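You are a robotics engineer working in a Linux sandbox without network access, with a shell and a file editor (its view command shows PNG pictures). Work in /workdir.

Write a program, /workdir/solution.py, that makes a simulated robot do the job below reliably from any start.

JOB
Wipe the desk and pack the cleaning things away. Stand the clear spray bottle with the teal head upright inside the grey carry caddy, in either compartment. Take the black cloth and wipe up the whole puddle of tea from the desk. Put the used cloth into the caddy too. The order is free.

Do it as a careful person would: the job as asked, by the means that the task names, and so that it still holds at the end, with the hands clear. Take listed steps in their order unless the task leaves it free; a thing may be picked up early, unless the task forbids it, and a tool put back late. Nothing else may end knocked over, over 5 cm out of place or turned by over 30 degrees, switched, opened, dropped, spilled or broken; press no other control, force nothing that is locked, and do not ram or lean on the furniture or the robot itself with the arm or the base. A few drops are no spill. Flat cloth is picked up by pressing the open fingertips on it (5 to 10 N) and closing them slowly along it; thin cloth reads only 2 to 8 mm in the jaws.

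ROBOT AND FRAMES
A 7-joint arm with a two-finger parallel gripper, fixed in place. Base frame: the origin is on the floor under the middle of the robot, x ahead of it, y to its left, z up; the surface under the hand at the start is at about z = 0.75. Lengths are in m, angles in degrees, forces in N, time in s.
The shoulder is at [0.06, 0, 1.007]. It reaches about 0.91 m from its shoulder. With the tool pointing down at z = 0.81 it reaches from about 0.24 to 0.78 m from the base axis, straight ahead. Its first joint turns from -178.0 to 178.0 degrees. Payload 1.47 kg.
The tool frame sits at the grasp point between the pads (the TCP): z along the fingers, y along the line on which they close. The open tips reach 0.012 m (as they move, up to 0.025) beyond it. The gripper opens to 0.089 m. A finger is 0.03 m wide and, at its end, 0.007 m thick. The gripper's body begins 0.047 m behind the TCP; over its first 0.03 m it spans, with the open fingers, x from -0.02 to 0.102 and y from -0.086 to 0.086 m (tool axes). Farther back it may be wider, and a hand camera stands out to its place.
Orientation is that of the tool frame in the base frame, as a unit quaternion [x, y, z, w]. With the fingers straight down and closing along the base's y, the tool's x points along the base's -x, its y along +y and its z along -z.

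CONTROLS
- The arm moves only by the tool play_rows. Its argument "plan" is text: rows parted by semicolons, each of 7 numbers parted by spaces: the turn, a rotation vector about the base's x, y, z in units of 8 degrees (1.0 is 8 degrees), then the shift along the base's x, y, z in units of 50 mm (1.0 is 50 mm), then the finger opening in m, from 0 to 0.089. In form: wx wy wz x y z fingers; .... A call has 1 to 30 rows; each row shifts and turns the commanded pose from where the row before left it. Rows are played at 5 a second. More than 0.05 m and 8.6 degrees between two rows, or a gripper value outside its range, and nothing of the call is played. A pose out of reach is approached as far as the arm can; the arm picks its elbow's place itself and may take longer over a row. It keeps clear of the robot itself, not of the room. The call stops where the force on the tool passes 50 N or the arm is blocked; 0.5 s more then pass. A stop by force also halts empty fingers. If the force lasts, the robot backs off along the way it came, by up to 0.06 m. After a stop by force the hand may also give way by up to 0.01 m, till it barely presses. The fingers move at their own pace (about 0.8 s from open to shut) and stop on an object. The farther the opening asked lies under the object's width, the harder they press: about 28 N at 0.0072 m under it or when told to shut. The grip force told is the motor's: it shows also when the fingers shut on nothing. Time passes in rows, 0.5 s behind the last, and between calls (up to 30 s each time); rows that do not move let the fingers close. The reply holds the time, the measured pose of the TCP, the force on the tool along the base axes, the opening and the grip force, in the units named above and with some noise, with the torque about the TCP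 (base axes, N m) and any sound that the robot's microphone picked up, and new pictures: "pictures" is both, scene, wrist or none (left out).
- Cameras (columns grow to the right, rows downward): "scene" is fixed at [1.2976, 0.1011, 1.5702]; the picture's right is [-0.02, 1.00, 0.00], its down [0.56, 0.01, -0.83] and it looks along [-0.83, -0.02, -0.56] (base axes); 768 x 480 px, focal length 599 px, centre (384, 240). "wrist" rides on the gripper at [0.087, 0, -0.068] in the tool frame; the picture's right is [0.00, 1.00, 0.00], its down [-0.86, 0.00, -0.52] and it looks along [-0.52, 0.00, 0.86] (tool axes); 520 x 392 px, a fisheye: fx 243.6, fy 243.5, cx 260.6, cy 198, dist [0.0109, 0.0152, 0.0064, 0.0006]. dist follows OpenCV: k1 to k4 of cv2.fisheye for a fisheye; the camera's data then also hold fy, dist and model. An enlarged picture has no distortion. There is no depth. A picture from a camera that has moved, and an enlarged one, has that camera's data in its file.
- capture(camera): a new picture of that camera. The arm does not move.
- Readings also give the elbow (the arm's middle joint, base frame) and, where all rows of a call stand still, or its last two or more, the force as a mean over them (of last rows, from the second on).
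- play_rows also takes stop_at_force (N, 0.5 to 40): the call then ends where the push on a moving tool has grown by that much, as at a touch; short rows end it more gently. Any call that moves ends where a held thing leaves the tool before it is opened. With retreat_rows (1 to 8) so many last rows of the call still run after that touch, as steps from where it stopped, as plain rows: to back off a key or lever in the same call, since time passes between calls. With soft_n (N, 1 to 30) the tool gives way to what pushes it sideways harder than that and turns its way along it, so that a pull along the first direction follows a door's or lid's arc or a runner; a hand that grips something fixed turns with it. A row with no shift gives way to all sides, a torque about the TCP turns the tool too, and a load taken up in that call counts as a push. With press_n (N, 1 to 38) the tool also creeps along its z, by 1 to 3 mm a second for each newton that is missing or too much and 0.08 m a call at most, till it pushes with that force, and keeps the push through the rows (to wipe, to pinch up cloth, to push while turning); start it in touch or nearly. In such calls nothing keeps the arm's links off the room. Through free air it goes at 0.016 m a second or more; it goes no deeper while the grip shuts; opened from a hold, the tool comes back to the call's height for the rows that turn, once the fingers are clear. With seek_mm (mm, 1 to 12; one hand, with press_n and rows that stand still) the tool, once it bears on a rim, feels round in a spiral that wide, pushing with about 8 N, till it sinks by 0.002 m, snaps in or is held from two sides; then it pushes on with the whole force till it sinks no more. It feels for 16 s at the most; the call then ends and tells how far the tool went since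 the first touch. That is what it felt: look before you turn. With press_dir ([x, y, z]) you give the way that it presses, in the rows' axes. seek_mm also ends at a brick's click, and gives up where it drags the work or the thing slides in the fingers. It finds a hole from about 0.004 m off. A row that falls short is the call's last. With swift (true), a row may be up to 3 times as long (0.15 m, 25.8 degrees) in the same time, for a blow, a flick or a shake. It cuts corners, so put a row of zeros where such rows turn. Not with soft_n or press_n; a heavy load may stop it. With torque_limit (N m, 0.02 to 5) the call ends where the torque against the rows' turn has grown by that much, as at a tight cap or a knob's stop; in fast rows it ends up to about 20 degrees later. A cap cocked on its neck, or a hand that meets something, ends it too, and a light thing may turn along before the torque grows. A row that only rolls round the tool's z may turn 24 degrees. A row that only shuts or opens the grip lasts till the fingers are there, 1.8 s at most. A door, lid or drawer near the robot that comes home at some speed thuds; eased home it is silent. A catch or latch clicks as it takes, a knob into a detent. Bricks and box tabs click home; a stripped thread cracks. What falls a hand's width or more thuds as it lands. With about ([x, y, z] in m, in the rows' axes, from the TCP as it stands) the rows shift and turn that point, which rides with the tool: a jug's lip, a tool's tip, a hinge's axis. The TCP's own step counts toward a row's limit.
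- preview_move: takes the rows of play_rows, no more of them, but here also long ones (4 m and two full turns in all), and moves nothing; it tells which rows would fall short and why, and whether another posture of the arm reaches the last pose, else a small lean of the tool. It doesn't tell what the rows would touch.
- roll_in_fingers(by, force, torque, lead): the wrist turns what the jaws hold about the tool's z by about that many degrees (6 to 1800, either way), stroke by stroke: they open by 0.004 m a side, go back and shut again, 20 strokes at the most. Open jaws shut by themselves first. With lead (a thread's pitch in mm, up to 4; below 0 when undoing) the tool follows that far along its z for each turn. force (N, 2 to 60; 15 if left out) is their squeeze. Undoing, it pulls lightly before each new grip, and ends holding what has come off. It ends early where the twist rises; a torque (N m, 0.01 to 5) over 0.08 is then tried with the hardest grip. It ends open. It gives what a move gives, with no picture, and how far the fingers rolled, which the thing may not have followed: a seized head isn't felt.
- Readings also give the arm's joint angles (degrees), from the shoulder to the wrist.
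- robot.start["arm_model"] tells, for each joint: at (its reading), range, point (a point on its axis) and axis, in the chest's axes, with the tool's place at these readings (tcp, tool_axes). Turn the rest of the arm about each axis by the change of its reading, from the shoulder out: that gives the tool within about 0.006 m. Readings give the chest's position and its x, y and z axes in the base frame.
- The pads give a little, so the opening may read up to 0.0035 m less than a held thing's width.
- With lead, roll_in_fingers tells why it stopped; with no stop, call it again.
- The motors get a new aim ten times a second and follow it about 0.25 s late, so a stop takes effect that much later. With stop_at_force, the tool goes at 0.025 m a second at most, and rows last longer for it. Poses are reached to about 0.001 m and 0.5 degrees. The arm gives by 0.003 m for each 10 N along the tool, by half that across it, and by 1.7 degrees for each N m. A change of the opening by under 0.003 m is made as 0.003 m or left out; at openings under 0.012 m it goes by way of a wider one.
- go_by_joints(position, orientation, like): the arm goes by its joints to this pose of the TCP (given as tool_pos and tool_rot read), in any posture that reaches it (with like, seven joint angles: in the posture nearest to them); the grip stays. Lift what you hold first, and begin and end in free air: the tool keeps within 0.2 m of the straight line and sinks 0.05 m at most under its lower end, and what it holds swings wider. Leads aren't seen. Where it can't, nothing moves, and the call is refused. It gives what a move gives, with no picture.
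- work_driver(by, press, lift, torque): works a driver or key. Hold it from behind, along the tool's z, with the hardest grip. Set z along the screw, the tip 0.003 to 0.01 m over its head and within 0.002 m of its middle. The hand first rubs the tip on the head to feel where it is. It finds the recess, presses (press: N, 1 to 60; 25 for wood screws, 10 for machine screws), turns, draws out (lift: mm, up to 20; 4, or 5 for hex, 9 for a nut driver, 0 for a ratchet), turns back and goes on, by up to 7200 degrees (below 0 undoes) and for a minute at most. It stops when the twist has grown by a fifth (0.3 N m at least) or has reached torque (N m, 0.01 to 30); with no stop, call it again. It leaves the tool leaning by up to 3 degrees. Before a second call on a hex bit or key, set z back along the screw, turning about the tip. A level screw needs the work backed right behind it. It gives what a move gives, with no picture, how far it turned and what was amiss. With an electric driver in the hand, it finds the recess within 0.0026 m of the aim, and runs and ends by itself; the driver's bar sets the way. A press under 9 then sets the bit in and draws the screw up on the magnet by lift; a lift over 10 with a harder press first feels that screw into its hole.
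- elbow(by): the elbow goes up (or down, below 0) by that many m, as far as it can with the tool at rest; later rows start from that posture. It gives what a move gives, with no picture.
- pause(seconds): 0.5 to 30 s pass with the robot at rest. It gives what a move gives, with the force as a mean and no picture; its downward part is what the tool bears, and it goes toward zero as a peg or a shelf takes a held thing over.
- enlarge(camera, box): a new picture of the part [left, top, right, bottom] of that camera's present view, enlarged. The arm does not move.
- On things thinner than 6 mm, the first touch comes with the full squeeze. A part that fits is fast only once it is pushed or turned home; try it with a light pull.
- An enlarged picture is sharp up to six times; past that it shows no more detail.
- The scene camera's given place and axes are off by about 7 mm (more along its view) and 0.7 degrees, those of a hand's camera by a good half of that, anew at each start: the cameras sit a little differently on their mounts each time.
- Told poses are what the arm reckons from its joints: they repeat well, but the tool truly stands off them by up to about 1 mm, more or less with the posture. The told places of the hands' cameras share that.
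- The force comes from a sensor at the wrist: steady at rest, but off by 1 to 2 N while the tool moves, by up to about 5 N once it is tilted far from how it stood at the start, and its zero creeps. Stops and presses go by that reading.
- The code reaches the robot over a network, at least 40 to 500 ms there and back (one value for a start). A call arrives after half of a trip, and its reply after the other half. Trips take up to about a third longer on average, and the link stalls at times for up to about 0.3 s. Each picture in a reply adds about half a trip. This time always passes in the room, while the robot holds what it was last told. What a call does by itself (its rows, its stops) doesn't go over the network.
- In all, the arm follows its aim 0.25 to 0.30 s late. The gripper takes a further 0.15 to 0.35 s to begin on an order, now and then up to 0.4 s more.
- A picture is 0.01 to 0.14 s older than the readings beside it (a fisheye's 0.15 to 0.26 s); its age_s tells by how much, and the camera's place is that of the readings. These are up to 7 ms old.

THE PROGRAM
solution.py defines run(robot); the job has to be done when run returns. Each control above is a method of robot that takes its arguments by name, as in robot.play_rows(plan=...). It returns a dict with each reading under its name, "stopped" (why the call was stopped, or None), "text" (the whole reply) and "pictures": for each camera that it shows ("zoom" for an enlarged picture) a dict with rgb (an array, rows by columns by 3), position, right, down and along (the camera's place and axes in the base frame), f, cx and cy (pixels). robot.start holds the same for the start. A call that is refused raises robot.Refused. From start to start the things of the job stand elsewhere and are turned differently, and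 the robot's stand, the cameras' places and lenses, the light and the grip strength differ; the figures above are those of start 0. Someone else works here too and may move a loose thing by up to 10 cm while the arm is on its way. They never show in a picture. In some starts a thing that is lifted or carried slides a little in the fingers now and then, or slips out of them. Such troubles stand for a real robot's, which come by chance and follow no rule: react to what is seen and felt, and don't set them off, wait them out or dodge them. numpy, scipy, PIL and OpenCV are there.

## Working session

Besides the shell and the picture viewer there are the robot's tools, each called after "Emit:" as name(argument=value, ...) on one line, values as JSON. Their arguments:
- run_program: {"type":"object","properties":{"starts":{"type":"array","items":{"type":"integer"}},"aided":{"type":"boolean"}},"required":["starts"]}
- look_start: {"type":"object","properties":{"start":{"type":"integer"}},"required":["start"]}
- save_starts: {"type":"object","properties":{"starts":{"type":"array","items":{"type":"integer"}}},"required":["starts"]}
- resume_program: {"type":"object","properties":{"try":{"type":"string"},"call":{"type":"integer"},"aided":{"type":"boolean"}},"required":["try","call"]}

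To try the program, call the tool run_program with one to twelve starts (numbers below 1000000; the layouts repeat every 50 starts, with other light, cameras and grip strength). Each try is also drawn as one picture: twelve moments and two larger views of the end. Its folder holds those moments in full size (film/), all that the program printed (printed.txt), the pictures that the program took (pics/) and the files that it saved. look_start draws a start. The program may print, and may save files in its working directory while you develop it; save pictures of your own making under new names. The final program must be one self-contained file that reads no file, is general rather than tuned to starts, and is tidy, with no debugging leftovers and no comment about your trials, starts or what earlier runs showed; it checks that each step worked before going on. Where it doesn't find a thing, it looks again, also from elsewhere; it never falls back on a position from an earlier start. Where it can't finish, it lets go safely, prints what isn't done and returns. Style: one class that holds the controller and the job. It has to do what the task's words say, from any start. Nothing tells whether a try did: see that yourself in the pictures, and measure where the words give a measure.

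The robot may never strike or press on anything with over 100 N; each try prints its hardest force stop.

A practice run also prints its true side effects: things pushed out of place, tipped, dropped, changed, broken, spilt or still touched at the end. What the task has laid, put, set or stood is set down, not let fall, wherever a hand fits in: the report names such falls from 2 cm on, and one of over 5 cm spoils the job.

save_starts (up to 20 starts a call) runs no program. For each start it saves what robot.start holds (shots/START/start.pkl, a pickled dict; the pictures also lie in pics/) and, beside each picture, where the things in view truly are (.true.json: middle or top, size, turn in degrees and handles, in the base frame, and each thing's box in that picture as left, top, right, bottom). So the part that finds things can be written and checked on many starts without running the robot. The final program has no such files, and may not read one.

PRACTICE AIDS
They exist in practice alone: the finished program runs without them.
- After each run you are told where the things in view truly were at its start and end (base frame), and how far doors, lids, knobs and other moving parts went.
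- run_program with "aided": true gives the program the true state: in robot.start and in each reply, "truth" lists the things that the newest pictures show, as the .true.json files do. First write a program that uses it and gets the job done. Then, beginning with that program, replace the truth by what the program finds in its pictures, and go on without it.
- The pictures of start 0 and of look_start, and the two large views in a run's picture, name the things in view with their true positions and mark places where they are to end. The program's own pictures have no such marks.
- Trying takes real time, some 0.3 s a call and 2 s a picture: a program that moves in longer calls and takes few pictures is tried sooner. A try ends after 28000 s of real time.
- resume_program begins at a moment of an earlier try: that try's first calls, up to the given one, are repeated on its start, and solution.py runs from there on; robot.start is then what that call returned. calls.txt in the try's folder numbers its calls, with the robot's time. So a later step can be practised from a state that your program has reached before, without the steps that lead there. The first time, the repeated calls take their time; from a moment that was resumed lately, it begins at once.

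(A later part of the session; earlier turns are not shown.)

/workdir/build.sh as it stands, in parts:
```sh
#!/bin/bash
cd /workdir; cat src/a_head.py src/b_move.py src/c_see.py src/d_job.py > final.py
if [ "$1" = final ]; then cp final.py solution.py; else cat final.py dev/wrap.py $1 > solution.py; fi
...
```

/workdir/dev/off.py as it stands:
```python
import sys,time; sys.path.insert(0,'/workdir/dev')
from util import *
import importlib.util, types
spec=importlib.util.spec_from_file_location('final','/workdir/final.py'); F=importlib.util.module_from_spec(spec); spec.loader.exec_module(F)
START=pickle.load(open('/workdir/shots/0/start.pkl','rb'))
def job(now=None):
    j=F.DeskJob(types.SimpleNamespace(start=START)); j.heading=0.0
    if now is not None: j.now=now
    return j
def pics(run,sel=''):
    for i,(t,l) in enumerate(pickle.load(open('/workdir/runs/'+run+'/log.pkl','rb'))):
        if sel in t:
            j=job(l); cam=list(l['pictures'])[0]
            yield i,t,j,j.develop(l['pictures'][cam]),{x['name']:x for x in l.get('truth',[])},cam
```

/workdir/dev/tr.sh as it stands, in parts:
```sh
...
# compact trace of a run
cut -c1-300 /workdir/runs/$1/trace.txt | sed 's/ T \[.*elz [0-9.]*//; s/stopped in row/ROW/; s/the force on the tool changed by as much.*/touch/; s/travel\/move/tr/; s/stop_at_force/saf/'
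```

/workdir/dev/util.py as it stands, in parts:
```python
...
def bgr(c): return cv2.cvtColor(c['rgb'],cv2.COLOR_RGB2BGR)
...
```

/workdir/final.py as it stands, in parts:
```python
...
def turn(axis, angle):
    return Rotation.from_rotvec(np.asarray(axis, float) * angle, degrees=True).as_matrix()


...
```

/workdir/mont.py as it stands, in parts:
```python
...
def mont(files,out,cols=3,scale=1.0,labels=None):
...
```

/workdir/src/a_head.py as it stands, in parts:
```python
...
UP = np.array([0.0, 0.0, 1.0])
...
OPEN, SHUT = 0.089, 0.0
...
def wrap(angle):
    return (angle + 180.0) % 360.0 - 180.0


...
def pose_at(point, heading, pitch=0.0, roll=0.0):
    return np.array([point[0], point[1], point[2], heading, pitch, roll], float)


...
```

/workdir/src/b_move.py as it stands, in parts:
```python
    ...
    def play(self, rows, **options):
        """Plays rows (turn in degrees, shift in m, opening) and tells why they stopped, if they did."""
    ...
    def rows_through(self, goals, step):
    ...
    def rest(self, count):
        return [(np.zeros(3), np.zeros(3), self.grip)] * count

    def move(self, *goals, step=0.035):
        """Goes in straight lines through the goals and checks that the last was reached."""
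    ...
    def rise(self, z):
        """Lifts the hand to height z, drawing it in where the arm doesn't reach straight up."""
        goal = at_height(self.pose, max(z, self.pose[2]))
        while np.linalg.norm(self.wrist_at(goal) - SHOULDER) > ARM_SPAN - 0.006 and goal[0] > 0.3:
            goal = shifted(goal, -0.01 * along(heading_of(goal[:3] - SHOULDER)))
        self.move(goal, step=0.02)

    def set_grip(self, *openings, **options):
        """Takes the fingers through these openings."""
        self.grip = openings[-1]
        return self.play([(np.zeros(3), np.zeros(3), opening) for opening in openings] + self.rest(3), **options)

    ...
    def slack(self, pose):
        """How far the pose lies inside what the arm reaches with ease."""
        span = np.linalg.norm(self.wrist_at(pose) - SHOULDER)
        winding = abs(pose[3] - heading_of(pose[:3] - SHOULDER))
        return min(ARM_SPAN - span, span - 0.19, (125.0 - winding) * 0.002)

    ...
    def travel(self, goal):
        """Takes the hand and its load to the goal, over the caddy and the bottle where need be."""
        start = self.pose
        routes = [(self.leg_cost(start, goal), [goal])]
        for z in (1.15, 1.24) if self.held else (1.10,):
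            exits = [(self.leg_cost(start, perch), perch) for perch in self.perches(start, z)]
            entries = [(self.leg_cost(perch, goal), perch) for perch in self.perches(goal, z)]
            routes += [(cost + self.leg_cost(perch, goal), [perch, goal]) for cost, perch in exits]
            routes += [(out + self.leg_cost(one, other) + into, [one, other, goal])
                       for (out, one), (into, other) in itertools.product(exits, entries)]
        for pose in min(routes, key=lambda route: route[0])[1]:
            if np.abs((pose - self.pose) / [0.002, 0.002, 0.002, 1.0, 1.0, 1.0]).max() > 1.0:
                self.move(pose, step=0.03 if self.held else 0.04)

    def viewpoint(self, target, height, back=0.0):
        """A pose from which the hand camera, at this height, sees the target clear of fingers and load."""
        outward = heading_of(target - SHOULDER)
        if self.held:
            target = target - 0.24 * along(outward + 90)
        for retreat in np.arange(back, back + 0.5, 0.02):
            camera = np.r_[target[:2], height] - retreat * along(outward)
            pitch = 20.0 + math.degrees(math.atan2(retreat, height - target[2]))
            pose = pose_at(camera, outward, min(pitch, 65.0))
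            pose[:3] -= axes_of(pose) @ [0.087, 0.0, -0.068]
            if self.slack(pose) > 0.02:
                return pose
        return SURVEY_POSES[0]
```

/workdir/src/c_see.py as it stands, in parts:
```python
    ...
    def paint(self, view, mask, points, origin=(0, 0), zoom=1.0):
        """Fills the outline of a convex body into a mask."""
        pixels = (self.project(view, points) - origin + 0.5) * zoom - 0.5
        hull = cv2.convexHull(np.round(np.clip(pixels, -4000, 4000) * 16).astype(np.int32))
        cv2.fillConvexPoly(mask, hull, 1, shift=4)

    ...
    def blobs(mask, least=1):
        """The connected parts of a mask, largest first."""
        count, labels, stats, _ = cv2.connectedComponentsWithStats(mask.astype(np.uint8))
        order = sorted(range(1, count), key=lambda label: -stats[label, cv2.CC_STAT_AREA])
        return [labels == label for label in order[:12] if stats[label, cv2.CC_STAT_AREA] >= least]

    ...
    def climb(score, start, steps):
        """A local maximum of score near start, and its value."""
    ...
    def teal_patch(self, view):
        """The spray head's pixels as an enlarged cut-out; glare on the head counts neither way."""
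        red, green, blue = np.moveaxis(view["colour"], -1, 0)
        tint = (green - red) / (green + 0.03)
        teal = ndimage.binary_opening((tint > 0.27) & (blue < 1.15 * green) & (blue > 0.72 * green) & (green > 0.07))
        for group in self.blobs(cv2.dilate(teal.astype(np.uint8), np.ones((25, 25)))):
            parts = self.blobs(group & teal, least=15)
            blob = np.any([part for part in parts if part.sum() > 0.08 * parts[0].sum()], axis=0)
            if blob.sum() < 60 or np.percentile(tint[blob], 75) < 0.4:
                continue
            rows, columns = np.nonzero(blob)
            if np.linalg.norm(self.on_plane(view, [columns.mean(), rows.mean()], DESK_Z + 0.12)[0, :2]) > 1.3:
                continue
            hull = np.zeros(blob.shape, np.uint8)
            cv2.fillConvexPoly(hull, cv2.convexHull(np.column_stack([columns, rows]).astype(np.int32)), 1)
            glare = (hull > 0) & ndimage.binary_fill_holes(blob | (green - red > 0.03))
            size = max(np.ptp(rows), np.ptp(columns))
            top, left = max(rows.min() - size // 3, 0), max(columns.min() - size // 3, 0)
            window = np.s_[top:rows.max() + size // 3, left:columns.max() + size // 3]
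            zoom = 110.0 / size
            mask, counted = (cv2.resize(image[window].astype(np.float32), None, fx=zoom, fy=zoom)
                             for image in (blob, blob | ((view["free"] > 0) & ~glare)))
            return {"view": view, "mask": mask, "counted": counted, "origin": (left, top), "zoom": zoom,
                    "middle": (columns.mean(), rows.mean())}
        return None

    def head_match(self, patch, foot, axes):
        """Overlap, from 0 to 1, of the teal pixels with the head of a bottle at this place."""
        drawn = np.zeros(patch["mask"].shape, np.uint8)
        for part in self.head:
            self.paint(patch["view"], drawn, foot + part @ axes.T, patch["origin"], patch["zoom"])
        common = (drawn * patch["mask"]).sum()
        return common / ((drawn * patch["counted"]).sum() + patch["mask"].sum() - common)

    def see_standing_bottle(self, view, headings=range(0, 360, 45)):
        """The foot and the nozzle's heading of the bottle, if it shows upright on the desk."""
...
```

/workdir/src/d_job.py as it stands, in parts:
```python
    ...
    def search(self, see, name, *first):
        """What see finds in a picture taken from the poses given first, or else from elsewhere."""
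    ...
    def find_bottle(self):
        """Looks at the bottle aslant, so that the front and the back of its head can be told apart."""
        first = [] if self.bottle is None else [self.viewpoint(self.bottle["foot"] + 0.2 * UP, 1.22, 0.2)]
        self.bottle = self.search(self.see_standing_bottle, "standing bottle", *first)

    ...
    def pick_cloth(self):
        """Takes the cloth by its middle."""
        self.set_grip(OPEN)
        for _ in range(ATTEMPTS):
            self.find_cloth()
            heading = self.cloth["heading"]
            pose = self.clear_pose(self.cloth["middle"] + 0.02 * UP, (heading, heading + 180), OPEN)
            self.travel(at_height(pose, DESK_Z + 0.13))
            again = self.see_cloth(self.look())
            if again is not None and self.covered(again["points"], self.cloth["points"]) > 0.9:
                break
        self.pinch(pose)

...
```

Emit:
run_program(starts=[50,52,53,59,61,62,13,14,15,16,17,18], aided=true)

```text
start 50: the program ran to its end; ended at 177 s after 70 calls; force stops 0; side effects: none; picture: runs/010_start50/film.png
truly, at the start (base frame, m): spray bottle middle [0.764, 0.119, 0.85], turned -71.0 degrees; cleaning caddy middle [0.606, 0.389, 0.855], turned -12.0 degrees; cloth middle [0.521, -0.336, 0.752], its own corners [[0.391, -0.14, 0.751], [0.44, -0.154, 0.751], [0.745, -0.361, 0.751], [0.731, -0.278, 0.751]], 54% lying open
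truly, at the end (base frame, m): spray bottle middle [0.583, 0.456, 0.854], turned -12.0 degrees; cleaning caddy middle [0.606, 0.389, 0.855], turned -12.0 degrees; cloth middle [0.586, 0.332, 0.788], its own corners [[0.576, 0.38, 0.755], [0.581, 0.385, 0.756], [0.619, 0.354, 0.755], [0.602, 0.364, 0.755]], 10% lying open
truly, parts that move: spray nozzle turns from 0 (shut) to 90 (open) degrees: 0 at the start, 0 to 0 on the way, 0 at the end; spray trigger turns from 0 (shut) to 19 (open) degrees: -0 at the start, -0 to -0 on the way, -0 at the end
Done.

start 52: the program ran to its end; ended at 212 s after 106 calls; force stops 0; side effects: none; picture: runs/010_start52/film.png
truly, at the start (base frame, m): spray bottle middle [0.814, 0.019, 0.85], turned -71.0 degrees; cleaning caddy middle [0.442, 0.336, 0.855], turned 30.0 degrees; cloth middle [0.571, -0.436, 0.752], its own corners [[0.44, -0.24, 0.751], [0.49, -0.254, 0.751], [0.795, -0.461, 0.751], [0.781, -0.378, 0.751]], 54% lying open
truly, at the end (base frame, m): spray bottle middle [0.814, 0.019, 0.85], turned -71.0 degrees; cleaning caddy middle [0.442, 0.336, 0.855], turned 30.0 degrees; cloth middle [0.458, 0.278, 0.787], its own corners [[0.411, 0.31, 0.755], [0.419, 0.309, 0.758], [0.455, 0.3, 0.755], [0.422, 0.284, 0.756]], 11% lying open
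truly, parts that move: spray nozzle turns from 0 (shut) to 90 (open) degrees: 0 at the start, 0 to 0 on the way, 0 at the end; spray trigger turns from 0 (shut) to 19 (open) degrees: -0 at the start, -0 to -0 on the way, -0 at the end
pack_bottle: the bottle isn't where it was
pack_bottle: the bottle isn't where it was
pack_bottle: the bottle isn't where it was
pack_bottle: the bottle isn't where it was
pack_bottle: the bottle isn't where it was
Not done: packing the bottle

start 53: the program ran to its end; ended at 190 s after 104 calls; force stops 0; side effects: none; picture: runs/010_start53/film.png
truly, at the start (base frame, m): spray bottle middle [0.764, 0.069, 0.85], turned -71.0 degrees; cleaning caddy middle [0.397, 0.314, 0.855], turned -146.0 degrees; cloth middle [0.521, -0.385, 0.752], its own corners [[0.391, -0.19, 0.751], [0.44, -0.204, 0.751], [0.745, -0.41, 0.751], [0.731, -0.328, 0.751]], 54% lying open
truly, at the end (base frame, m): spray bottle middle [0.764, 0.069, 0.85], turned -71.0 degrees; cleaning caddy middle [0.397, 0.314, 0.855], turned -146.0 degrees; cloth middle [0.423, 0.257, 0.789], its own corners [[0.34, 0.256, 0.763], [0.388, 0.262, 0.756], [0.434, 0.33, 0.756], [0.408, 0.297, 0.755]], 10% lying open; spray head middle [0.766, 0.064, 0.884], turned -71.0 degrees; spray nozzle middle [0.783, 0.013, 0.995], turned to 0.0 degrees (shut 0.0, open 90.0)
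truly, parts that move: spray nozzle turns from 0 (shut) to 90 (open) degrees: 0 at the start, 0 to 0 on the way, 0 at the end; spray trigger turns from 0 (shut) to 19 (open) degrees: -0 at the start, -0 to -0 on the way, -0 at the end
pack_bottle: the bottle isn't where it was
pack_bottle: the bottle isn't where it was
pack_bottle: the bottle isn't where it was
pack_bottle: the bottle isn't where it was
pack_bottle: the bottle isn't where it was
Not done: packing the bottle

start 59: the program ran to its end; ended at 183 s after 96 calls; force stops 0; side effects: none; picture: runs/010_start59/film.png
truly, at the start (base frame, m): spray bottle middle [0.764, 0.019, 0.85], turned -71.0 degrees; cleaning caddy middle [0.357, 0.325, 0.855], turned -83.0 degrees; cloth middle [0.521, -0.436, 0.752], its own corners [[0.39, -0.24, 0.751], [0.44, -0.254, 0.751], [0.745, -0.461, 0.751], [0.731, -0.378, 0.751]], 54% lying open
truly, at the end (base frame, m): spray bottle middle [0.412, 0.332, 0.854], turned 96.0 degrees; cleaning caddy middle [0.357, 0.325, 0.855], turned -83.0 degrees; cloth middle [0.297, 0.302, 0.787], its own corners [[0.288, 0.248, 0.755], [0.267, 0.274, 0.756], [0.255, 0.322, 0.755], [0.272, 0.296, 0.755]], 10% lying open; spray head middle [0.411, 0.336, 0.888], turned 96.0 degrees
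truly, parts that move: spray nozzle turns from 0 (shut) to 90 (open) degrees: 0 at the start, 0 to 0 on the way, 0 at the end; spray trigger turns from 0 (shut) to 19 (open) degrees: -0 at the start, -0 to -0 on the way, -0 at the end
pack_bottle: the arm fell short of a pose
pack_bottle: the arm fell short of a pose
pack_bottle: the arm fell short of a pose
pack_bottle: the arm fell short of a pose
pack_bottle: the arm fell short of a pose
Not done: packing the bottle

start 61: the program ran to its end; ended at 198 s after 99 calls; force stops 0; side effects: none; picture: runs/010_start61/film.png
truly, at the start (base frame, m): spray bottle middle [0.764, 0.069, 0.85], turned -71.0 degrees; cleaning caddy middle [0.392, 0.395, 0.855], turned 74.0 degrees; cloth middle [0.521, -0.386, 0.752], its own corners [[0.391, -0.19, 0.751], [0.44, -0.204, 0.751], [0.745, -0.411, 0.751], [0.731, -0.328, 0.751]], 54% lying open
truly, at the end (base frame, m): spray bottle middle [0.764, 0.069, 0.85], turned -71.0 degrees; cleaning caddy middle [0.395, 0.394, 0.855], turned 74.0 degrees; cloth middle [0.336, 0.396, 0.786], its own corners [[0.292, 0.364, 0.755], [0.305, 0.37, 0.757], [0.298, 0.41, 0.755], [0.307, 0.396, 0.755]], 12% lying open; spray head middle [0.766, 0.064, 0.884], turned -71.0 degrees; spray nozzle middle [0.783, 0.013, 0.995], turned to 0.0 degrees (shut 0.0, open 90.0)
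truly, parts that move: spray nozzle turns from 0 (shut) to 90 (open) degrees: 0 at the start, 0 to 0 on the way, 0 at the end; spray trigger turns from 0 (shut) to 19 (open) degrees: -0 at the start, -0 to -0 on the way, -0 at the end
pack_bottle: the bottle isn't where it was
pack_bottle: the bottle isn't where it was
pack_bottle: the arm fell short of a pose
pack_bottle: the arm fell short of a pose
pack_bottle: the bottle isn't where it was
Not done: packing the bottle

start 62: the program ran to its end; ended at 187 s after 83 calls; force stops 0; side effects: none; picture: runs/010_start62/film.png
truly, at the start (base frame, m): spray bottle middle [0.764, 0.119, 0.85], turned -71.0 degrees; cleaning caddy middle [0.4, 0.304, 0.855], turned -117.0 degrees; cloth middle [0.521, -0.336, 0.752], its own corners [[0.391, -0.14, 0.751], [0.44, -0.154, 0.751], [0.745, -0.361, 0.751], [0.731, -0.278, 0.751]], 54% lying open
truly, at the end (base frame, m): spray bottle middle [0.448, 0.286, 0.854], turned 64.0 degrees; cleaning caddy middle [0.4, 0.304, 0.855], turned -117.0 degrees; cloth middle [0.337, 0.328, 0.787], its own corners [[0.319, 0.319, 0.755], [0.302, 0.334, 0.755], [0.303, 0.361, 0.769], [0.331, 0.356, 0.755]], 11% lying open; spray head middle [0.45, 0.29, 0.888], turned 64.0 degrees; spray nozzle middle [0.474, 0.339, 0.999], turned to 0.0 degrees (shut 0.0, open 90.0); spray trigger middle [0.464, 0.319, 0.964], turned to -0.0 degrees (shut 0.0, open 19.0)
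truly, parts that move: spray nozzle turns from 0 (shut) to 90 (open) degrees: 0 at the start, 0 to 0 on the way, 0 at the end; spray trigger turns from 0 (shut) to 19 (open) degrees: -0 at the start, -0 to -0 on the way, -0 at the end
pack_bottle: the arm fell short of a pose
Done.

start 13: the program ran to its end; ended at 152 s after 65 calls; force stops 0; side effects: none; picture: runs/010_start13/film.png
truly, at the start (base frame, m): spray bottle middle [0.764, 0.019, 0.85], turned -71.0 degrees; cleaning caddy middle [0.538, 0.248, 0.855], turned 1.0 degrees; cloth middle [0.521, -0.436, 0.752], its own corners [[0.39, -0.24, 0.751], [0.44, -0.254, 0.751], [0.745, -0.461, 0.751], [0.731, -0.378, 0.751]], 54% lying open
truly, at the end (base frame, m): spray bottle middle [0.536, 0.301, 0.854], turned 2.0 degrees; cleaning caddy middle [0.538, 0.248, 0.855], turned 1.0 degrees; cloth middle [0.546, 0.184, 0.789], its own corners [[0.514, 0.24, 0.804], [0.504, 0.209, 0.761], [0.607, 0.231, 0.755], [0.594, 0.242, 0.755]], 10% lying open; spray head middle [0.541, 0.301, 0.888], turned 2.0 degrees; spray nozzle middle [0.595, 0.303, 0.999], turned to 0.0 degrees (shut 0.0, open 90.0); spray trigger middle [0.572, 0.302, 0.964], turned to -0.0 degrees (shut 0.0, open 19.0)
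truly, parts that move: spray nozzle turns from 0 (shut) to 90 (open) degrees: 0 at the start, 0 to 0 on the way, 0 at the end; spray trigger turns from 0 (shut) to 19 (open) degrees: -0 at the start, -0 to -0 on the way, -0 at the end
Done.

start 14: the program ran to its end; ended at 248 s after 115 calls; force stops 0; side effects: none; picture: runs/010_start14/film.png
truly, at the start (base frame, m): spray bottle middle [0.764, 0.069, 0.85], turned -71.0 degrees; cleaning caddy middle [0.399, 0.217, 0.855], turned -10.0 degrees; cloth middle [0.521, -0.386, 0.752], its own corners [[0.391, -0.19, 0.751], [0.44, -0.204, 0.751], [0.745, -0.411, 0.751], [0.731, -0.328, 0.751]], 54% lying open
truly, at the end (base frame, m): spray bottle middle [0.41, 0.273, 0.854], turned -10.0 degrees; cleaning caddy middle [0.399, 0.217, 0.855], turned -10.0 degrees; cloth middle [0.389, 0.162, 0.79], its own corners [[0.351, 0.218, 0.756], [0.386, 0.192, 0.755], [0.405, 0.164, 0.755], [0.439, 0.204, 0.867]], 11% lying open; spray nozzle middle [0.468, 0.263, 0.999], turned to 0.0 degrees (shut 0.0, open 90.0); spray head middle [0.415, 0.273, 0.888], turned -10.0 degrees; spray trigger middle [0.446, 0.267, 0.964], turned to -0.0 degrees (shut 0.0, open 19.0)
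truly, parts that move: spray nozzle turns from 0 (shut) to 90 (open) degrees: 0 at the start, 0 to 0 on the way, 0 at the end; spray trigger turns from 0 (shut) to 19 (open) degrees: -0 at the start, -0 to -0 on the way, -0 at the end
pack_bottle: the bottle isn't where it was
pack_bottle: the bottle isn't where it was
pack_bottle: the bottle isn't where it was
Done.

start 15: the program ran to its end; ended at 220 s after 115 calls; force stops 0; side effects: none; picture: runs/010_start15/film.png
truly, at the start (base frame, m): spray bottle middle [0.764, 0.019, 0.85], turned -71.0 degrees; cleaning caddy middle [0.365, 0.263, 0.855], turned -12.0 degrees; cloth middle [0.521, -0.436, 0.752], its own corners [[0.39, -0.24, 0.751], [0.44, -0.254, 0.751], [0.745, -0.461, 0.751], [0.731, -0.378, 0.751]], 54% lying open
truly, at the end (base frame, m): spray bottle middle [0.379, 0.317, 0.854], turned -11.0 degrees; cleaning caddy middle [0.365, 0.263, 0.855], turned -12.0 degrees; cloth middle [0.343, 0.207, 0.79], its own corners [[0.331, 0.263, 0.759], [0.312, 0.231, 0.755], [0.354, 0.258, 0.755], [0.335, 0.262, 0.82]], 10% lying open; spray head middle [0.383, 0.316, 0.888], turned -11.0 degrees; spray nozzle middle [0.437, 0.305, 0.999], turned to 0.0 degrees (shut 0.0, open 90.0); spray trigger middle [0.414, 0.31, 0.964], turned to -0.0 degrees (shut 0.0, open 19.0)
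truly, parts that move: spray nozzle turns from 0 (shut) to 90 (open) degrees: 0 at the start, 0 to 0 on the way, 0 at the end; spray trigger turns from 0 (shut) to 19 (open) degrees: -0 at the start, -0 to -0 on the way, -0 at the end
pack_bottle: the bottle isn't where it was
pack_bottle: the arm fell short of a pose
pack_bottle: the arm fell short of a pose
pack_bottle: the arm fell short of a pose
pack_bottle: the arm fell short of a pose
withdraw: the arm fell short of a pose
withdraw: the arm fell short of a pose
withdraw: the arm fell short of a pose
withdraw: the arm fell short of a pose
withdraw: the arm fell short of a pose
Not done: packing the bottle, clearing the hand

start 16: the program ran to its end; ended at 228 s after 109 calls; force stops 0; side effects: none; picture: runs/010_start16/film.png
truly, at the start (base frame, m): spray bottle middle [0.764, 0.069, 0.85], turned -71.0 degrees; cleaning caddy middle [0.432, 0.472, 0.855], turned -72.0 degrees; cloth middle [0.521, -0.386, 0.752], its own corners [[0.391, -0.19, 0.751], [0.44, -0.204, 0.751], [0.745, -0.411, 0.751], [0.731, -0.328, 0.751]], 54% lying open
truly, at the end (base frame, m): spray bottle middle [0.764, 0.069, 0.85], turned -71.0 degrees; cleaning caddy middle [0.433, 0.472, 0.855], turned -72.0 degrees; cloth middle [0.379, 0.455, 0.786], its own corners [[0.345, 0.422, 0.755], [0.353, 0.419, 0.755], [0.378, 0.421, 0.755], [0.354, 0.44, 0.755]], 12% lying open; spray head middle [0.766, 0.064, 0.884], turned -71.0 degrees; spray nozzle middle [0.783, 0.013, 0.995], turned to 0.0 degrees (shut 0.0, open 90.0)
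truly, parts that move: spray nozzle turns from 0 (shut) to 90 (open) degrees: 0 at the start, 0 to 0 on the way, 0 at the end; spray trigger turns from 0 (shut) to 19 (open) degrees: -0 at the start, -0 to -0 on the way, -0 at the end
pack_bottle: the bottle isn't where it was
pack_bottle: the bottle isn't where it was
pack_bottle: the bottle isn't where it was
pack_bottle: the bottle isn't where it was
pack_bottle: the bottle isn't where it was
Not done: packing the bottle

start 17: the program ran to its end; ended at 238 s after 104 calls; force stops 0; side effects: none; picture: runs/010_start17/film.png
truly, at the start (base frame, m): spray bottle middle [0.764, 0.119, 0.85], turned -71.0 degrees; cleaning caddy middle [0.627, 0.401, 0.855], turned 106.0 degrees; cloth middle [0.521, -0.336, 0.752], its own corners [[0.391, -0.14, 0.751], [0.44, -0.154, 0.751], [0.745, -0.361, 0.751], [0.731, -0.278, 0.751]], 54% lying open
truly, at the end (base frame, m): spray bottle middle [0.764, 0.119, 0.85], turned -71.0 degrees; cleaning caddy middle [0.627, 0.401, 0.855], turned 106.0 degrees; cloth middle [0.568, 0.376, 0.787], its own corners [[0.57, 0.345, 0.758], [0.582, 0.331, 0.755], [0.56, 0.378, 0.755], [0.593, 0.365, 0.755]], 12% lying open; spray nozzle middle [0.783, 0.063, 0.995], turned to 0.0 degrees (shut 0.0, open 90.0)
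truly, parts that move: spray nozzle turns from 0 (shut) to 90 (open) degrees: 0 at the start, 0 to 0 on the way, 0 at the end; spray trigger turns from 0 (shut) to 19 (open) degrees: -0 at the start, -0 to -0 on the way, -0 at the end
pack_bottle: the bottle isn't where it was
pack_bottle: the bottle isn't where it was
pack_bottle: the bottle isn't where it was
pack_bottle: the bottle isn't where it was
pack_bottle: the bottle isn't where it was
Not done: packing the bottle

start 18: the program ran to its end; ended at 247 s after 133 calls; force stops 0; side effects: none; picture: runs/010_start18/film.png
truly, at the start (base frame, m): spray bottle middle [0.764, 0.069, 0.85], turned -71.0 degrees; cleaning caddy middle [0.588, 0.376, 0.855], turned -67.0 degrees; cloth middle [0.521, -0.386, 0.752], its own corners [[0.391, -0.19, 0.751], [0.44, -0.204, 0.751], [0.745, -0.411, 0.751], [0.731, -0.328, 0.751]], 54% lying open
truly, at the end (base frame, m): spray bottle middle [0.637, 0.394, 0.854], turned 89.0 degrees; cleaning caddy middle [0.588, 0.376, 0.855], turned -67.0 degrees; cloth middle [0.535, 0.341, 0.787], its own corners [[0.518, 0.304, 0.755], [0.538, 0.347, 0.761], [0.503, 0.328, 0.755], [0.525, 0.302, 0.756]], 10% lying open
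truly, parts that move: spray nozzle turns from 0 (shut) to 90 (open) degrees: 0 at the start, 0 to 0 on the way, 0 at the end; spray trigger turns from 0 (shut) to 19 (open) degrees: -0 at the start, -0 to -0 on the way, -0 at the end
pack_bottle: the bottle isn't where it was
pack_bottle: the bottle isn't where it was
pack_bottle: the bottle isn't where it was
pack_bottle: the bottle isn't where it was
Done.
```

```bash
cd /workdir && for s in 52 53 16 17; do echo == $s; grep -E "pick_bottle|see_standing" runs/010_start$s/trace.txt | grep -v "  pic" | cut -c1-110 | sed 's/ F .*//; s/pack_bottle\/pick_bottle//' | sed -n 4,11p; done; for s in 59 15 62 61; do echo == $s; grep -B3 -m1 "recover" <(grep -E "^[0-9]" runs/010_start$s/trace.txt | awk '/stopped|short/{p=1} {print}') >/dev/null; grep -E "^[0-9]" runs/010_start$s/trace.txt | sed 's/ F .* q / q /' | awk '{k=$2; if(k==prev && k ~ /move/) c++; print}' | grep -B4 "recover" | cut -c1-150 | sed -n 1,12p; done
```

```text
== 52
109.7 /find_bottle/search/travel/move  0.621 0.016 1.110 2 56 0
    see_standing_bottle [0.811, 0.021, 0.75] -66 fit 0.86
113.0 /travel/move  0.770 0.087 1.063 -59 45 -0
    see_standing_bottle [0.815, 0.019, 0.75] -68 fit 0.75
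115.4 /move  0.791 0.054 1.029 -56 45 0
    see_standing_bottle None
    see_standing_bottle [0.811, 0.021, 0.75] -68 fit 0.86
130.7 /set_grip  0.625 0.015 1.110 2 56 -0
== 53
103.1 /find_bottle/search/travel/move  0.578 0.048 1.111 5 57 0
    see_standing_bottle [0.767, 0.068, 0.75] -71 fit 0.90
106.3 /travel/move  0.736 0.140 1.063 -67 45 -0
    see_standing_bottle [0.766, 0.065, 0.75] -70 fit 0.85
108.2 /move  0.753 0.105 1.029 -70 45 0
    see_standing_bottle None
    see_standing_bottle [0.767, 0.067, 0.75] -71 fit 0.90
121.3 /set_grip  0.576 0.046 1.109 5 56 0
== 16
117.8 /find_bottle/search/travel/move  0.572 0.047 1.110 5 57 -0
    see_standing_bottle [0.761, 0.065, 0.75] -68 fit 0.85
121.5 /travel/move  0.733 0.137 1.063 -69 45 0
    see_standing_bottle [0.761, 0.064, 0.75] -70 fit 0.80
124.0 /move  0.746 0.105 1.028 -70 45 -0
    see_standing_bottle None
    see_standing_bottle [0.763, 0.064, 0.75] -70 fit 0.85
140.3 /set_grip  0.570 0.046 1.110 5 57 -0
== 17
    see_standing_bottle [0.767, 0.12, 0.75] -70 fit 0.93
130.1 /travel/move  0.730 0.188 1.063 -62 45 -0
    see_standing_bottle [0.767, 0.119, 0.75] -70 fit 0.92
132.9 /move  0.747 0.157 1.029 -62 45 -0
    see_standing_bottle None
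    see_standing_bottle [0.767, 0.121, 0.75] -70 fit 0.94
149.6 /set_grip  0.578 0.087 1.110 9 56 -0
    see_standing_bottle [0.766, 0.12, 0.75] -70 fit 0.94
== 59
141.6 pack_bottle/lower_bottle/move  0.411 0.312 1.090 97 45 -0 q [-64, 64, 116, 126, -31, 54, -34] elz 1.16  
143.5 pack_bottle/find_bottle/search/travel/move  0.277 0.194 1.100 69 45 0 q [-104, 85, 149, 158, -28, 59, -5] elz 1.08  
145.4 pack_bottle/find_bottle/search/travel/move  0.161 0.089 1.108 55 56 -0 q [-175, 118, 160, 165, 21, 92, -39] elz 0.92  
146.2 pack_bottle/find_bottle/search/travel/move  0.160 0.087 1.109 55 56 -0 q [-175, 118, 160, 164, 20, 93, -39] elz 0.91  
148.2 recover/let_go/set_grip  0.160 0.087 1.109 55 56 0 q [-175, 118, 160, 164, 20, 93, -39] elz 0.91  
149.6 recover/rise/move  0.159 0.086 1.150 55 56 -0 q [-168, 110, 165, 157, 21, 89, -36] elz 0.95  
152.6 pack_bottle/find_caddy/search/travel/move  0.314 0.285 1.206 48 20 -0 q [-106, 32, 164, 112, -13, 80, 11] elz 1.28  
155.2 pack_bottle/find_bottle/search/travel/move  0.203 0.154 1.151 46 46 0 q [-86, 94, 175, 154, -37, 85, 39] elz 1.04  
156.0 pack_bottle/find_bottle/search/travel/move  0.203 0.154 1.152 46 46 0 q [-86, 93, 175, 153, -37, 85, 39] elz 1.04  
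158.0 recover/let_go/set_grip  0.203 0.154 1.152 46 46 0 q [-86, 93, 175, 153, -37, 85, 39] elz 1.04  
159.0 recover/rise/move  0.203 0.154 1.152 46 46 0 q [-86, 93, 175, 153, -37, 85, 39] elz 1.04  
160.9 pack_bottle/find_caddy/search/travel/move  0.317 0.284 1.207 48 20 -0 q [-72, 41, 147, 110, -32, 87, 27] elz 1.26  
== 15
117.4 pack_bottle/find_bottle/search/travel/move  0.573 0.015 1.109 2 56 0 q [-2, -23, 6, 144, 11, 2, -9] elz 1.30  
119.1 pack_bottle/pick_bottle/set_grip  0.573 0.015 1.109 2 56 -0 q [-2, -23, 6, 144, 11, 2, -9] elz 1.30  
122.3 pack_bottle/pick_bottle/travel/move  0.736 0.093 1.063 -69 45 -0 q [-131, -59, 111, 50, 10, 82, 73] elz 1.14  
124.4 pack_bottle/pick_bottle/move  0.753 0.059 1.029 -71 45 0 q [-133, -61, 112, 53, 12, 76, 74] elz 1.13  
126.7 recover/let_go/set_grip  0.753 0.059 1.029 -71 45 0 q [-133, -61, 112, 53, 12, 76, 74] elz 1.13  
129.0 recover/rise/move  0.713 0.054 1.150 -71 45 0 q [-134, -54, 107, 45, 10, 89, 67] elz 1.17  
--
179.9 pack_bottle/lower_bottle/move  0.360 0.322 1.092 -11 45 -0 q [-81, 21, 154, 125, -56, 78, 100] elz 1.30  
181.8 pack_bottle/find_bottle/search/travel/move  0.238 0.190 1.100 18 45 -0 q [-77, 74, 172, 156, -52, 91, 78] elz 1.14  
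183.2 pack_bottle/find_bottle/search/travel/move  0.213 0.163 1.103 24 50 0 q [-36, 88, 176, 157, -60, 124, 91] elz 1.07  
184.2 pack_bottle/find_bottle/search/travel/move  0.211 0.160 1.103 24 50 -0 q [-23, 89, 175, 156, -61, 136, 97] elz 1.06  
186.2 recover/let_go/set_grip  0.211 0.160 1.103 24 50 -0 q [-23, 89, 175, 156, -61, 135, 97] elz 1.07  
== 62
167.3 pack_bottle/lower_bottle/move  0.439 0.265 1.093 64 45 -0 q [2, -30, 20, 137, 56, 47, -72] elz 1.29  
169.3 pack_bottle/find_bottle/search/travel/move  0.291 0.162 1.100 50 45 0 q [-1, -78, 10, 160, 44, 68, -52] elz 1.12  
170.8 pack_bottle/find_bottle/search/travel/move  0.170 0.077 1.106 42 56 0 q [-22, -116, -20, 164, 29, 100, -47] elz 0.92  
171.8 pack_bottle/find_bottle/search/travel/move  0.169 0.076 1.106 42 56 0 q [-22, -115, -20, 164, 29, 100, -47] elz 0.93  
173.9 recover/let_go/set_grip  0.170 0.076 1.106 42 56 0 q [-22, -115, -20, 164, 29, 100, -47] elz 0.93  
175.5 recover/rise/move  0.169 0.076 1.150 42 56 0 q [-18, -106, -15, 156, 32, 97, -47] elz 0.97  
== 61
110.6 pack_bottle/pick_bottle/set_grip  0.570 0.045 1.110 5 57 0 q [9, -23, -5, 145, -10, 2, 8] elz 1.30  
111.7 pack_bottle/pick_bottle/find_bottle/search/travel/move  0.574 0.047 1.110 5 56 0 q [9, -22, -5, 144, -10, 2, 8] elz 1.30  
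114.7 pack_bottle/pick_bottle/travel/move  0.734 0.132 1.065 -69 45 0 q [16, 59, 46, 28, -84, 108, 94] elz 1.13  
115.7 pack_bottle/pick_bottle/travel/move  0.734 0.135 1.063 -69 45 -0 q [22, 65, 43, 16, -87, 108, 89] elz 1.10  
118.0 recover/let_go/set_grip  0.734 0.135 1.064 -69 45 -0 q [22, 65, 43, 16, -87, 108, 89] elz 1.10  
119.9 recover/rise/move  0.685 0.126 1.149 -69 45 -0 q [12, 46, 48, 39, -80, 113, 94] elz 1.18  
--
129.1 pack_bottle/find_bottle/search/travel/move  0.573 0.046 1.109 5 56 -0 q [-101, 56, 122, 136, -91, 45, 59] elz 1.19  
130.8 pack_bottle/pick_bottle/set_grip  0.573 0.046 1.109 5 56 -0 q [-101, 56, 122, 136, -91, 45, 59] elz 1.19  
134.2 pack_bottle/pick_bottle/travel/move  0.735 0.136 1.064 -68 45 -0 q [14, 58, 49, 32, -86, 107, 95] elz 1.13  
136.3 pack_bottle/pick_bottle/move  0.747 0.106 1.028 -70 45 -0 q [8, 58, 49, 40, -84, 104, 100] elz 1.13  
138.6 recover/let_go/set_grip  0.747 0.106 1.028 -70 45 -0 q [8, 58, 49, 40, -84, 104, 100] elz 1.13  
```

```bash
cd /workdir && cat > dev/headv.py <<'E'
import sys,glob; sys.path.insert(0,'/workdir/dev')
from off import *
ims=[];lb=[]
for r in sys.argv[1:]:
    L=list(pics(r)); B=None; n=0
    for i,t,j,v,tr,cam in L:
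        if 'spray bottle' in tr: B=tr['spray bottle']
        if cam!='wrist' or 'bottle_stayed' not in t or n>=2: continue
        n+=1
        p=j.teal_patch(v); foot=np.r_[B['centre'][:2],0.75]
        if p is None: print(r,i,'no patch'); ims.append(bgr(v)); lb.append('none'); continue
        sc=lambda q:j.head_match(p,np.r_[q[:2],0.75],F.turn(F.UP,q[2]))
        q,f=j.climb(sc,np.r_[foot[:2],B['yaw']],(0.003,0.003,5))
        im=bgr(v).copy(); m=np.zeros(im.shape[:2],np.uint8)
        for part in j.head: j.paint(v,m,np.r_[q[:2],.75]+part@F.turn(F.UP,q[2]).T)
        cv2.drawContours(im,cv2.findContours(m,cv2.RETR_LIST,cv2.CHAIN_APPROX_NONE)[0],-1,(0,0,255),1)
        mm=cv2.resize(p['mask'],None,fx=1/p['zoom'],fy=1/p['zoom'])>0.5
        cv2.drawContours(im,cv2.findContours(mm.astype(np.uint8),cv2.RETR_LIST,cv2.CHAIN_APPROX_NONE)[0],-1,(0,255,255),1,offset=tuple(int(x) for x in p['origin']))
        ims.append(im[:330,110:410]); lb.append('%s:%d %.2f'%(r[9:],i,f))
mont(ims,'/workdir/v/a.png',4,1,lb)
E
python3 dev/headv.py 010_start52 010_start53 010_start16 010_start17
```

```text
(no output)
```

View /workdir/v/a.png

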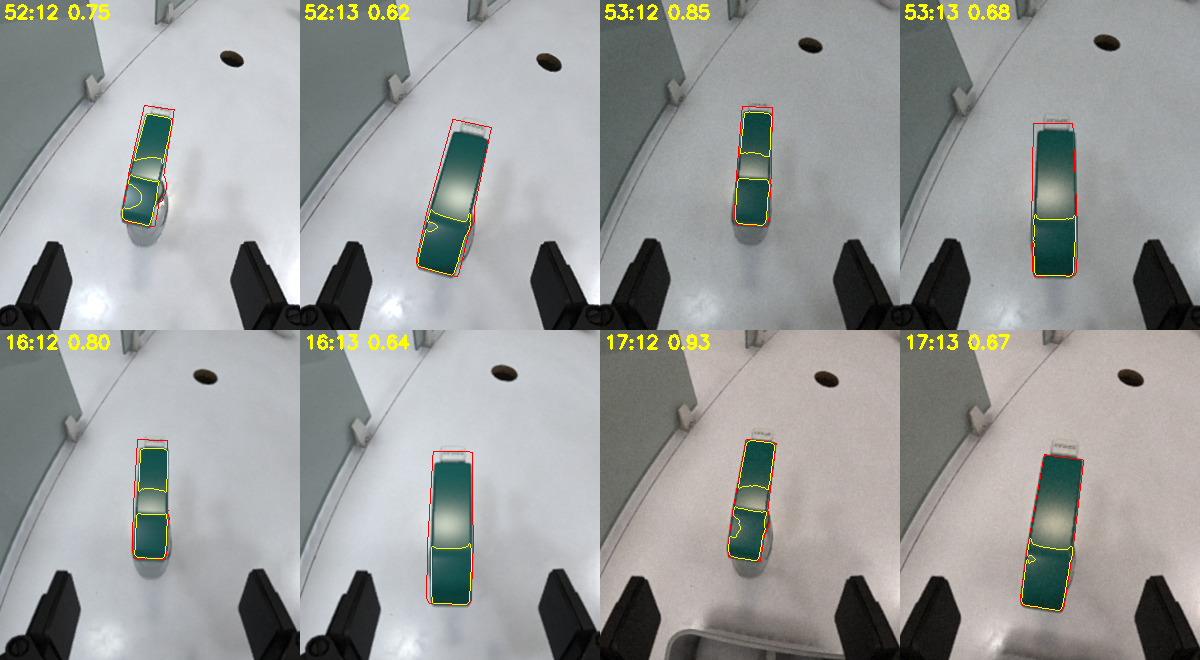

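```bash
cd /workdir && cat > dev/ed.py <<'E'
def sub(path,a,b):
    path={'A':'src/a_head.py','B':'src/b_move.py','C':'src/c_see.py','D':'src/d_job.py'}.get(path,path)
    s=open('/workdir/'+path).read(); assert s.count(a)==1,(path,a,s.count(a)); open('/workdir/'+path,'w').write(s.replace(a,b))
def setdef(path,name,text):
    import re
    path={'A':'src/a_head.py','B':'src/b_move.py','C':'src/c_see.py','D':'src/d_job.py'}.get(path,path)
    s=open('/workdir/'+path).read()
    m=re.search(r'(    @\w+\n)?    def %s\(.*?(?=\n\n    (?:def |@|# ---)|\n\n\ndef |\n?\Z)'%name,s,re.S); assert m,name
    if text: s=s[:m.start()]+text.rstrip('\n')+s[m.end():]
    else: s=s[:m.start()].rstrip('\n')+s[m.end():]
    open('/workdir/'+path,'w').write(s)
E
cd dev && python3 - <<'E'
from ed import *
sub('C','''        for group in self.blobs(cv2.dilate(teal.astype(np.uint8), np.ones((25, 25)))):
''','''        gap = max(25, int(1.5 * math.sqrt(teal.sum())))
        for group in self.blobs(ndimage.maximum_filter(teal, gap)):
''')
sub('C',"glare = (hull > 0) & ndimage.binary_fill_holes(blob | (green - red > 0.03))","glare = ndimage.binary_fill_holes((hull > 0) & ((green - red > 0.03) | (green < 0.8)))")
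sub('B',"span - 0.19,","span - 0.225,")
sub('B','''            pitch = 20.0 + math.degrees(math.atan2(retreat, height - target[2]))
            pose = pose_at(camera, outward, min(pitch, 65.0))
''','''            pose = pose_at(camera, outward, 20.0 + 0.6 * math.degrees(math.atan2(retreat, height - target[2])))
''')
setdef('B','move','''    def move(self, *goals, step=0.035, within=0.004):
        """Goes in straight lines through the goals and checks that the last was reached."""
        for _ in range(2):
            stopped = self.play(self.rows_through(goals, step) + self.rest(1))
            if stopped:
                raise RuntimeError(f"a move ended early: {stopped}")
            error = self.pose - goals[-1]
            if np.linalg.norm(error[:3]) < within and np.linalg.norm(error[3:]) < 400.0 * within:
                return
            goals = goals[-1:]
        raise RuntimeError("the arm fell short of a pose")
''')
sub('B',"self.move(pose, step=0.03 if self.held else 0.04)","self.move(pose, step=0.03 if self.held else 0.04, within=0.012)")
sub('B',"        self.move(goal, step=0.02)\n","        self.move(goal, step=0.02, within=0.012)\n")
sub('D','self.viewpoint(self.bottle["foot"] + 0.2 * UP, 1.22, 0.2)','self.viewpoint(self.bottle["foot"] + 0.23 * UP, 1.30, 0.2)')
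sub('D','''        self.set_grip(OPEN)
        self.find_bottle()
        grasp''','''        self.set_grip(OPEN)
        grasp''')
E
cd .. && ./build.sh && cat > dev/headall.py <<'E'
import sys,glob; sys.path.insert(0,'/workdir/dev')
from off import *
import collections
G=collections.defaultdict(list)
for pre in sys.argv[1:]:
  for r in sorted(glob.glob('/workdir/runs/%s*'%pre)):
    r=r.split('/')[-1]; B=None; n=collections.Counter()
    for i,t,j,v,tr,cam in pics(r):
        if 'spray bottle' in tr: B=tr['spray bottle']
        if cam!='wrist' or B is None or j.now['opening']<0.05: continue
        k='close' if 'bottle_stayed' in t else 'grasp' if t.endswith('pick_bottle/look') else 'side' if 'find_bottle' in t else 'survey' if t=='survey/look' else None
        if k is None: continue
        if k=='side' and B['centre'][2]>0.852: k='side-in'
        n[k]+=1
        if n[k]>2: continue
        b=j.see_standing_bottle(v,[B['yaw']-20,B['yaw']+20]) if k in('close','grasp') else j.see_standing_bottle(v)
        if b is None: print(r,i,k,'None'); continue
        G[k].append((b['fit'],np.linalg.norm((b['foot']-B['centre'])[:2])*1e3,abs(F.wrap(b['heading']-B['yaw']))))
for k,g in G.items(): g=np.array(g); print(k,len(g),'fit',np.percentile(g[:,0],[0,10,50]).round(2),'err',np.percentile(g[:,1],[50,100]).round(1),'ang',np.percentile(g[:,2],[50,90,100]).round())
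E
python3 dev/headall.py 010
```

```text
survey 12 fit [0.84 0.86 0.89] err [4.5 9.5] ang [2. 4. 7.]
side 24 fit [0.85 0.86 0.91] err [3.1 5.5] ang [1. 3. 5.]
close 24 fit [0.75 0.77 0.85] err [2.9 7.4] ang [1. 2. 3.]
grasp 7 fit [0.88 0.88 0.93] err [2.6 3.6] ang [0. 1. 1.]
side-in 5 fit [0.92 0.92 0.95] err [5.9 9.5] ang [3. 5. 6.]
```

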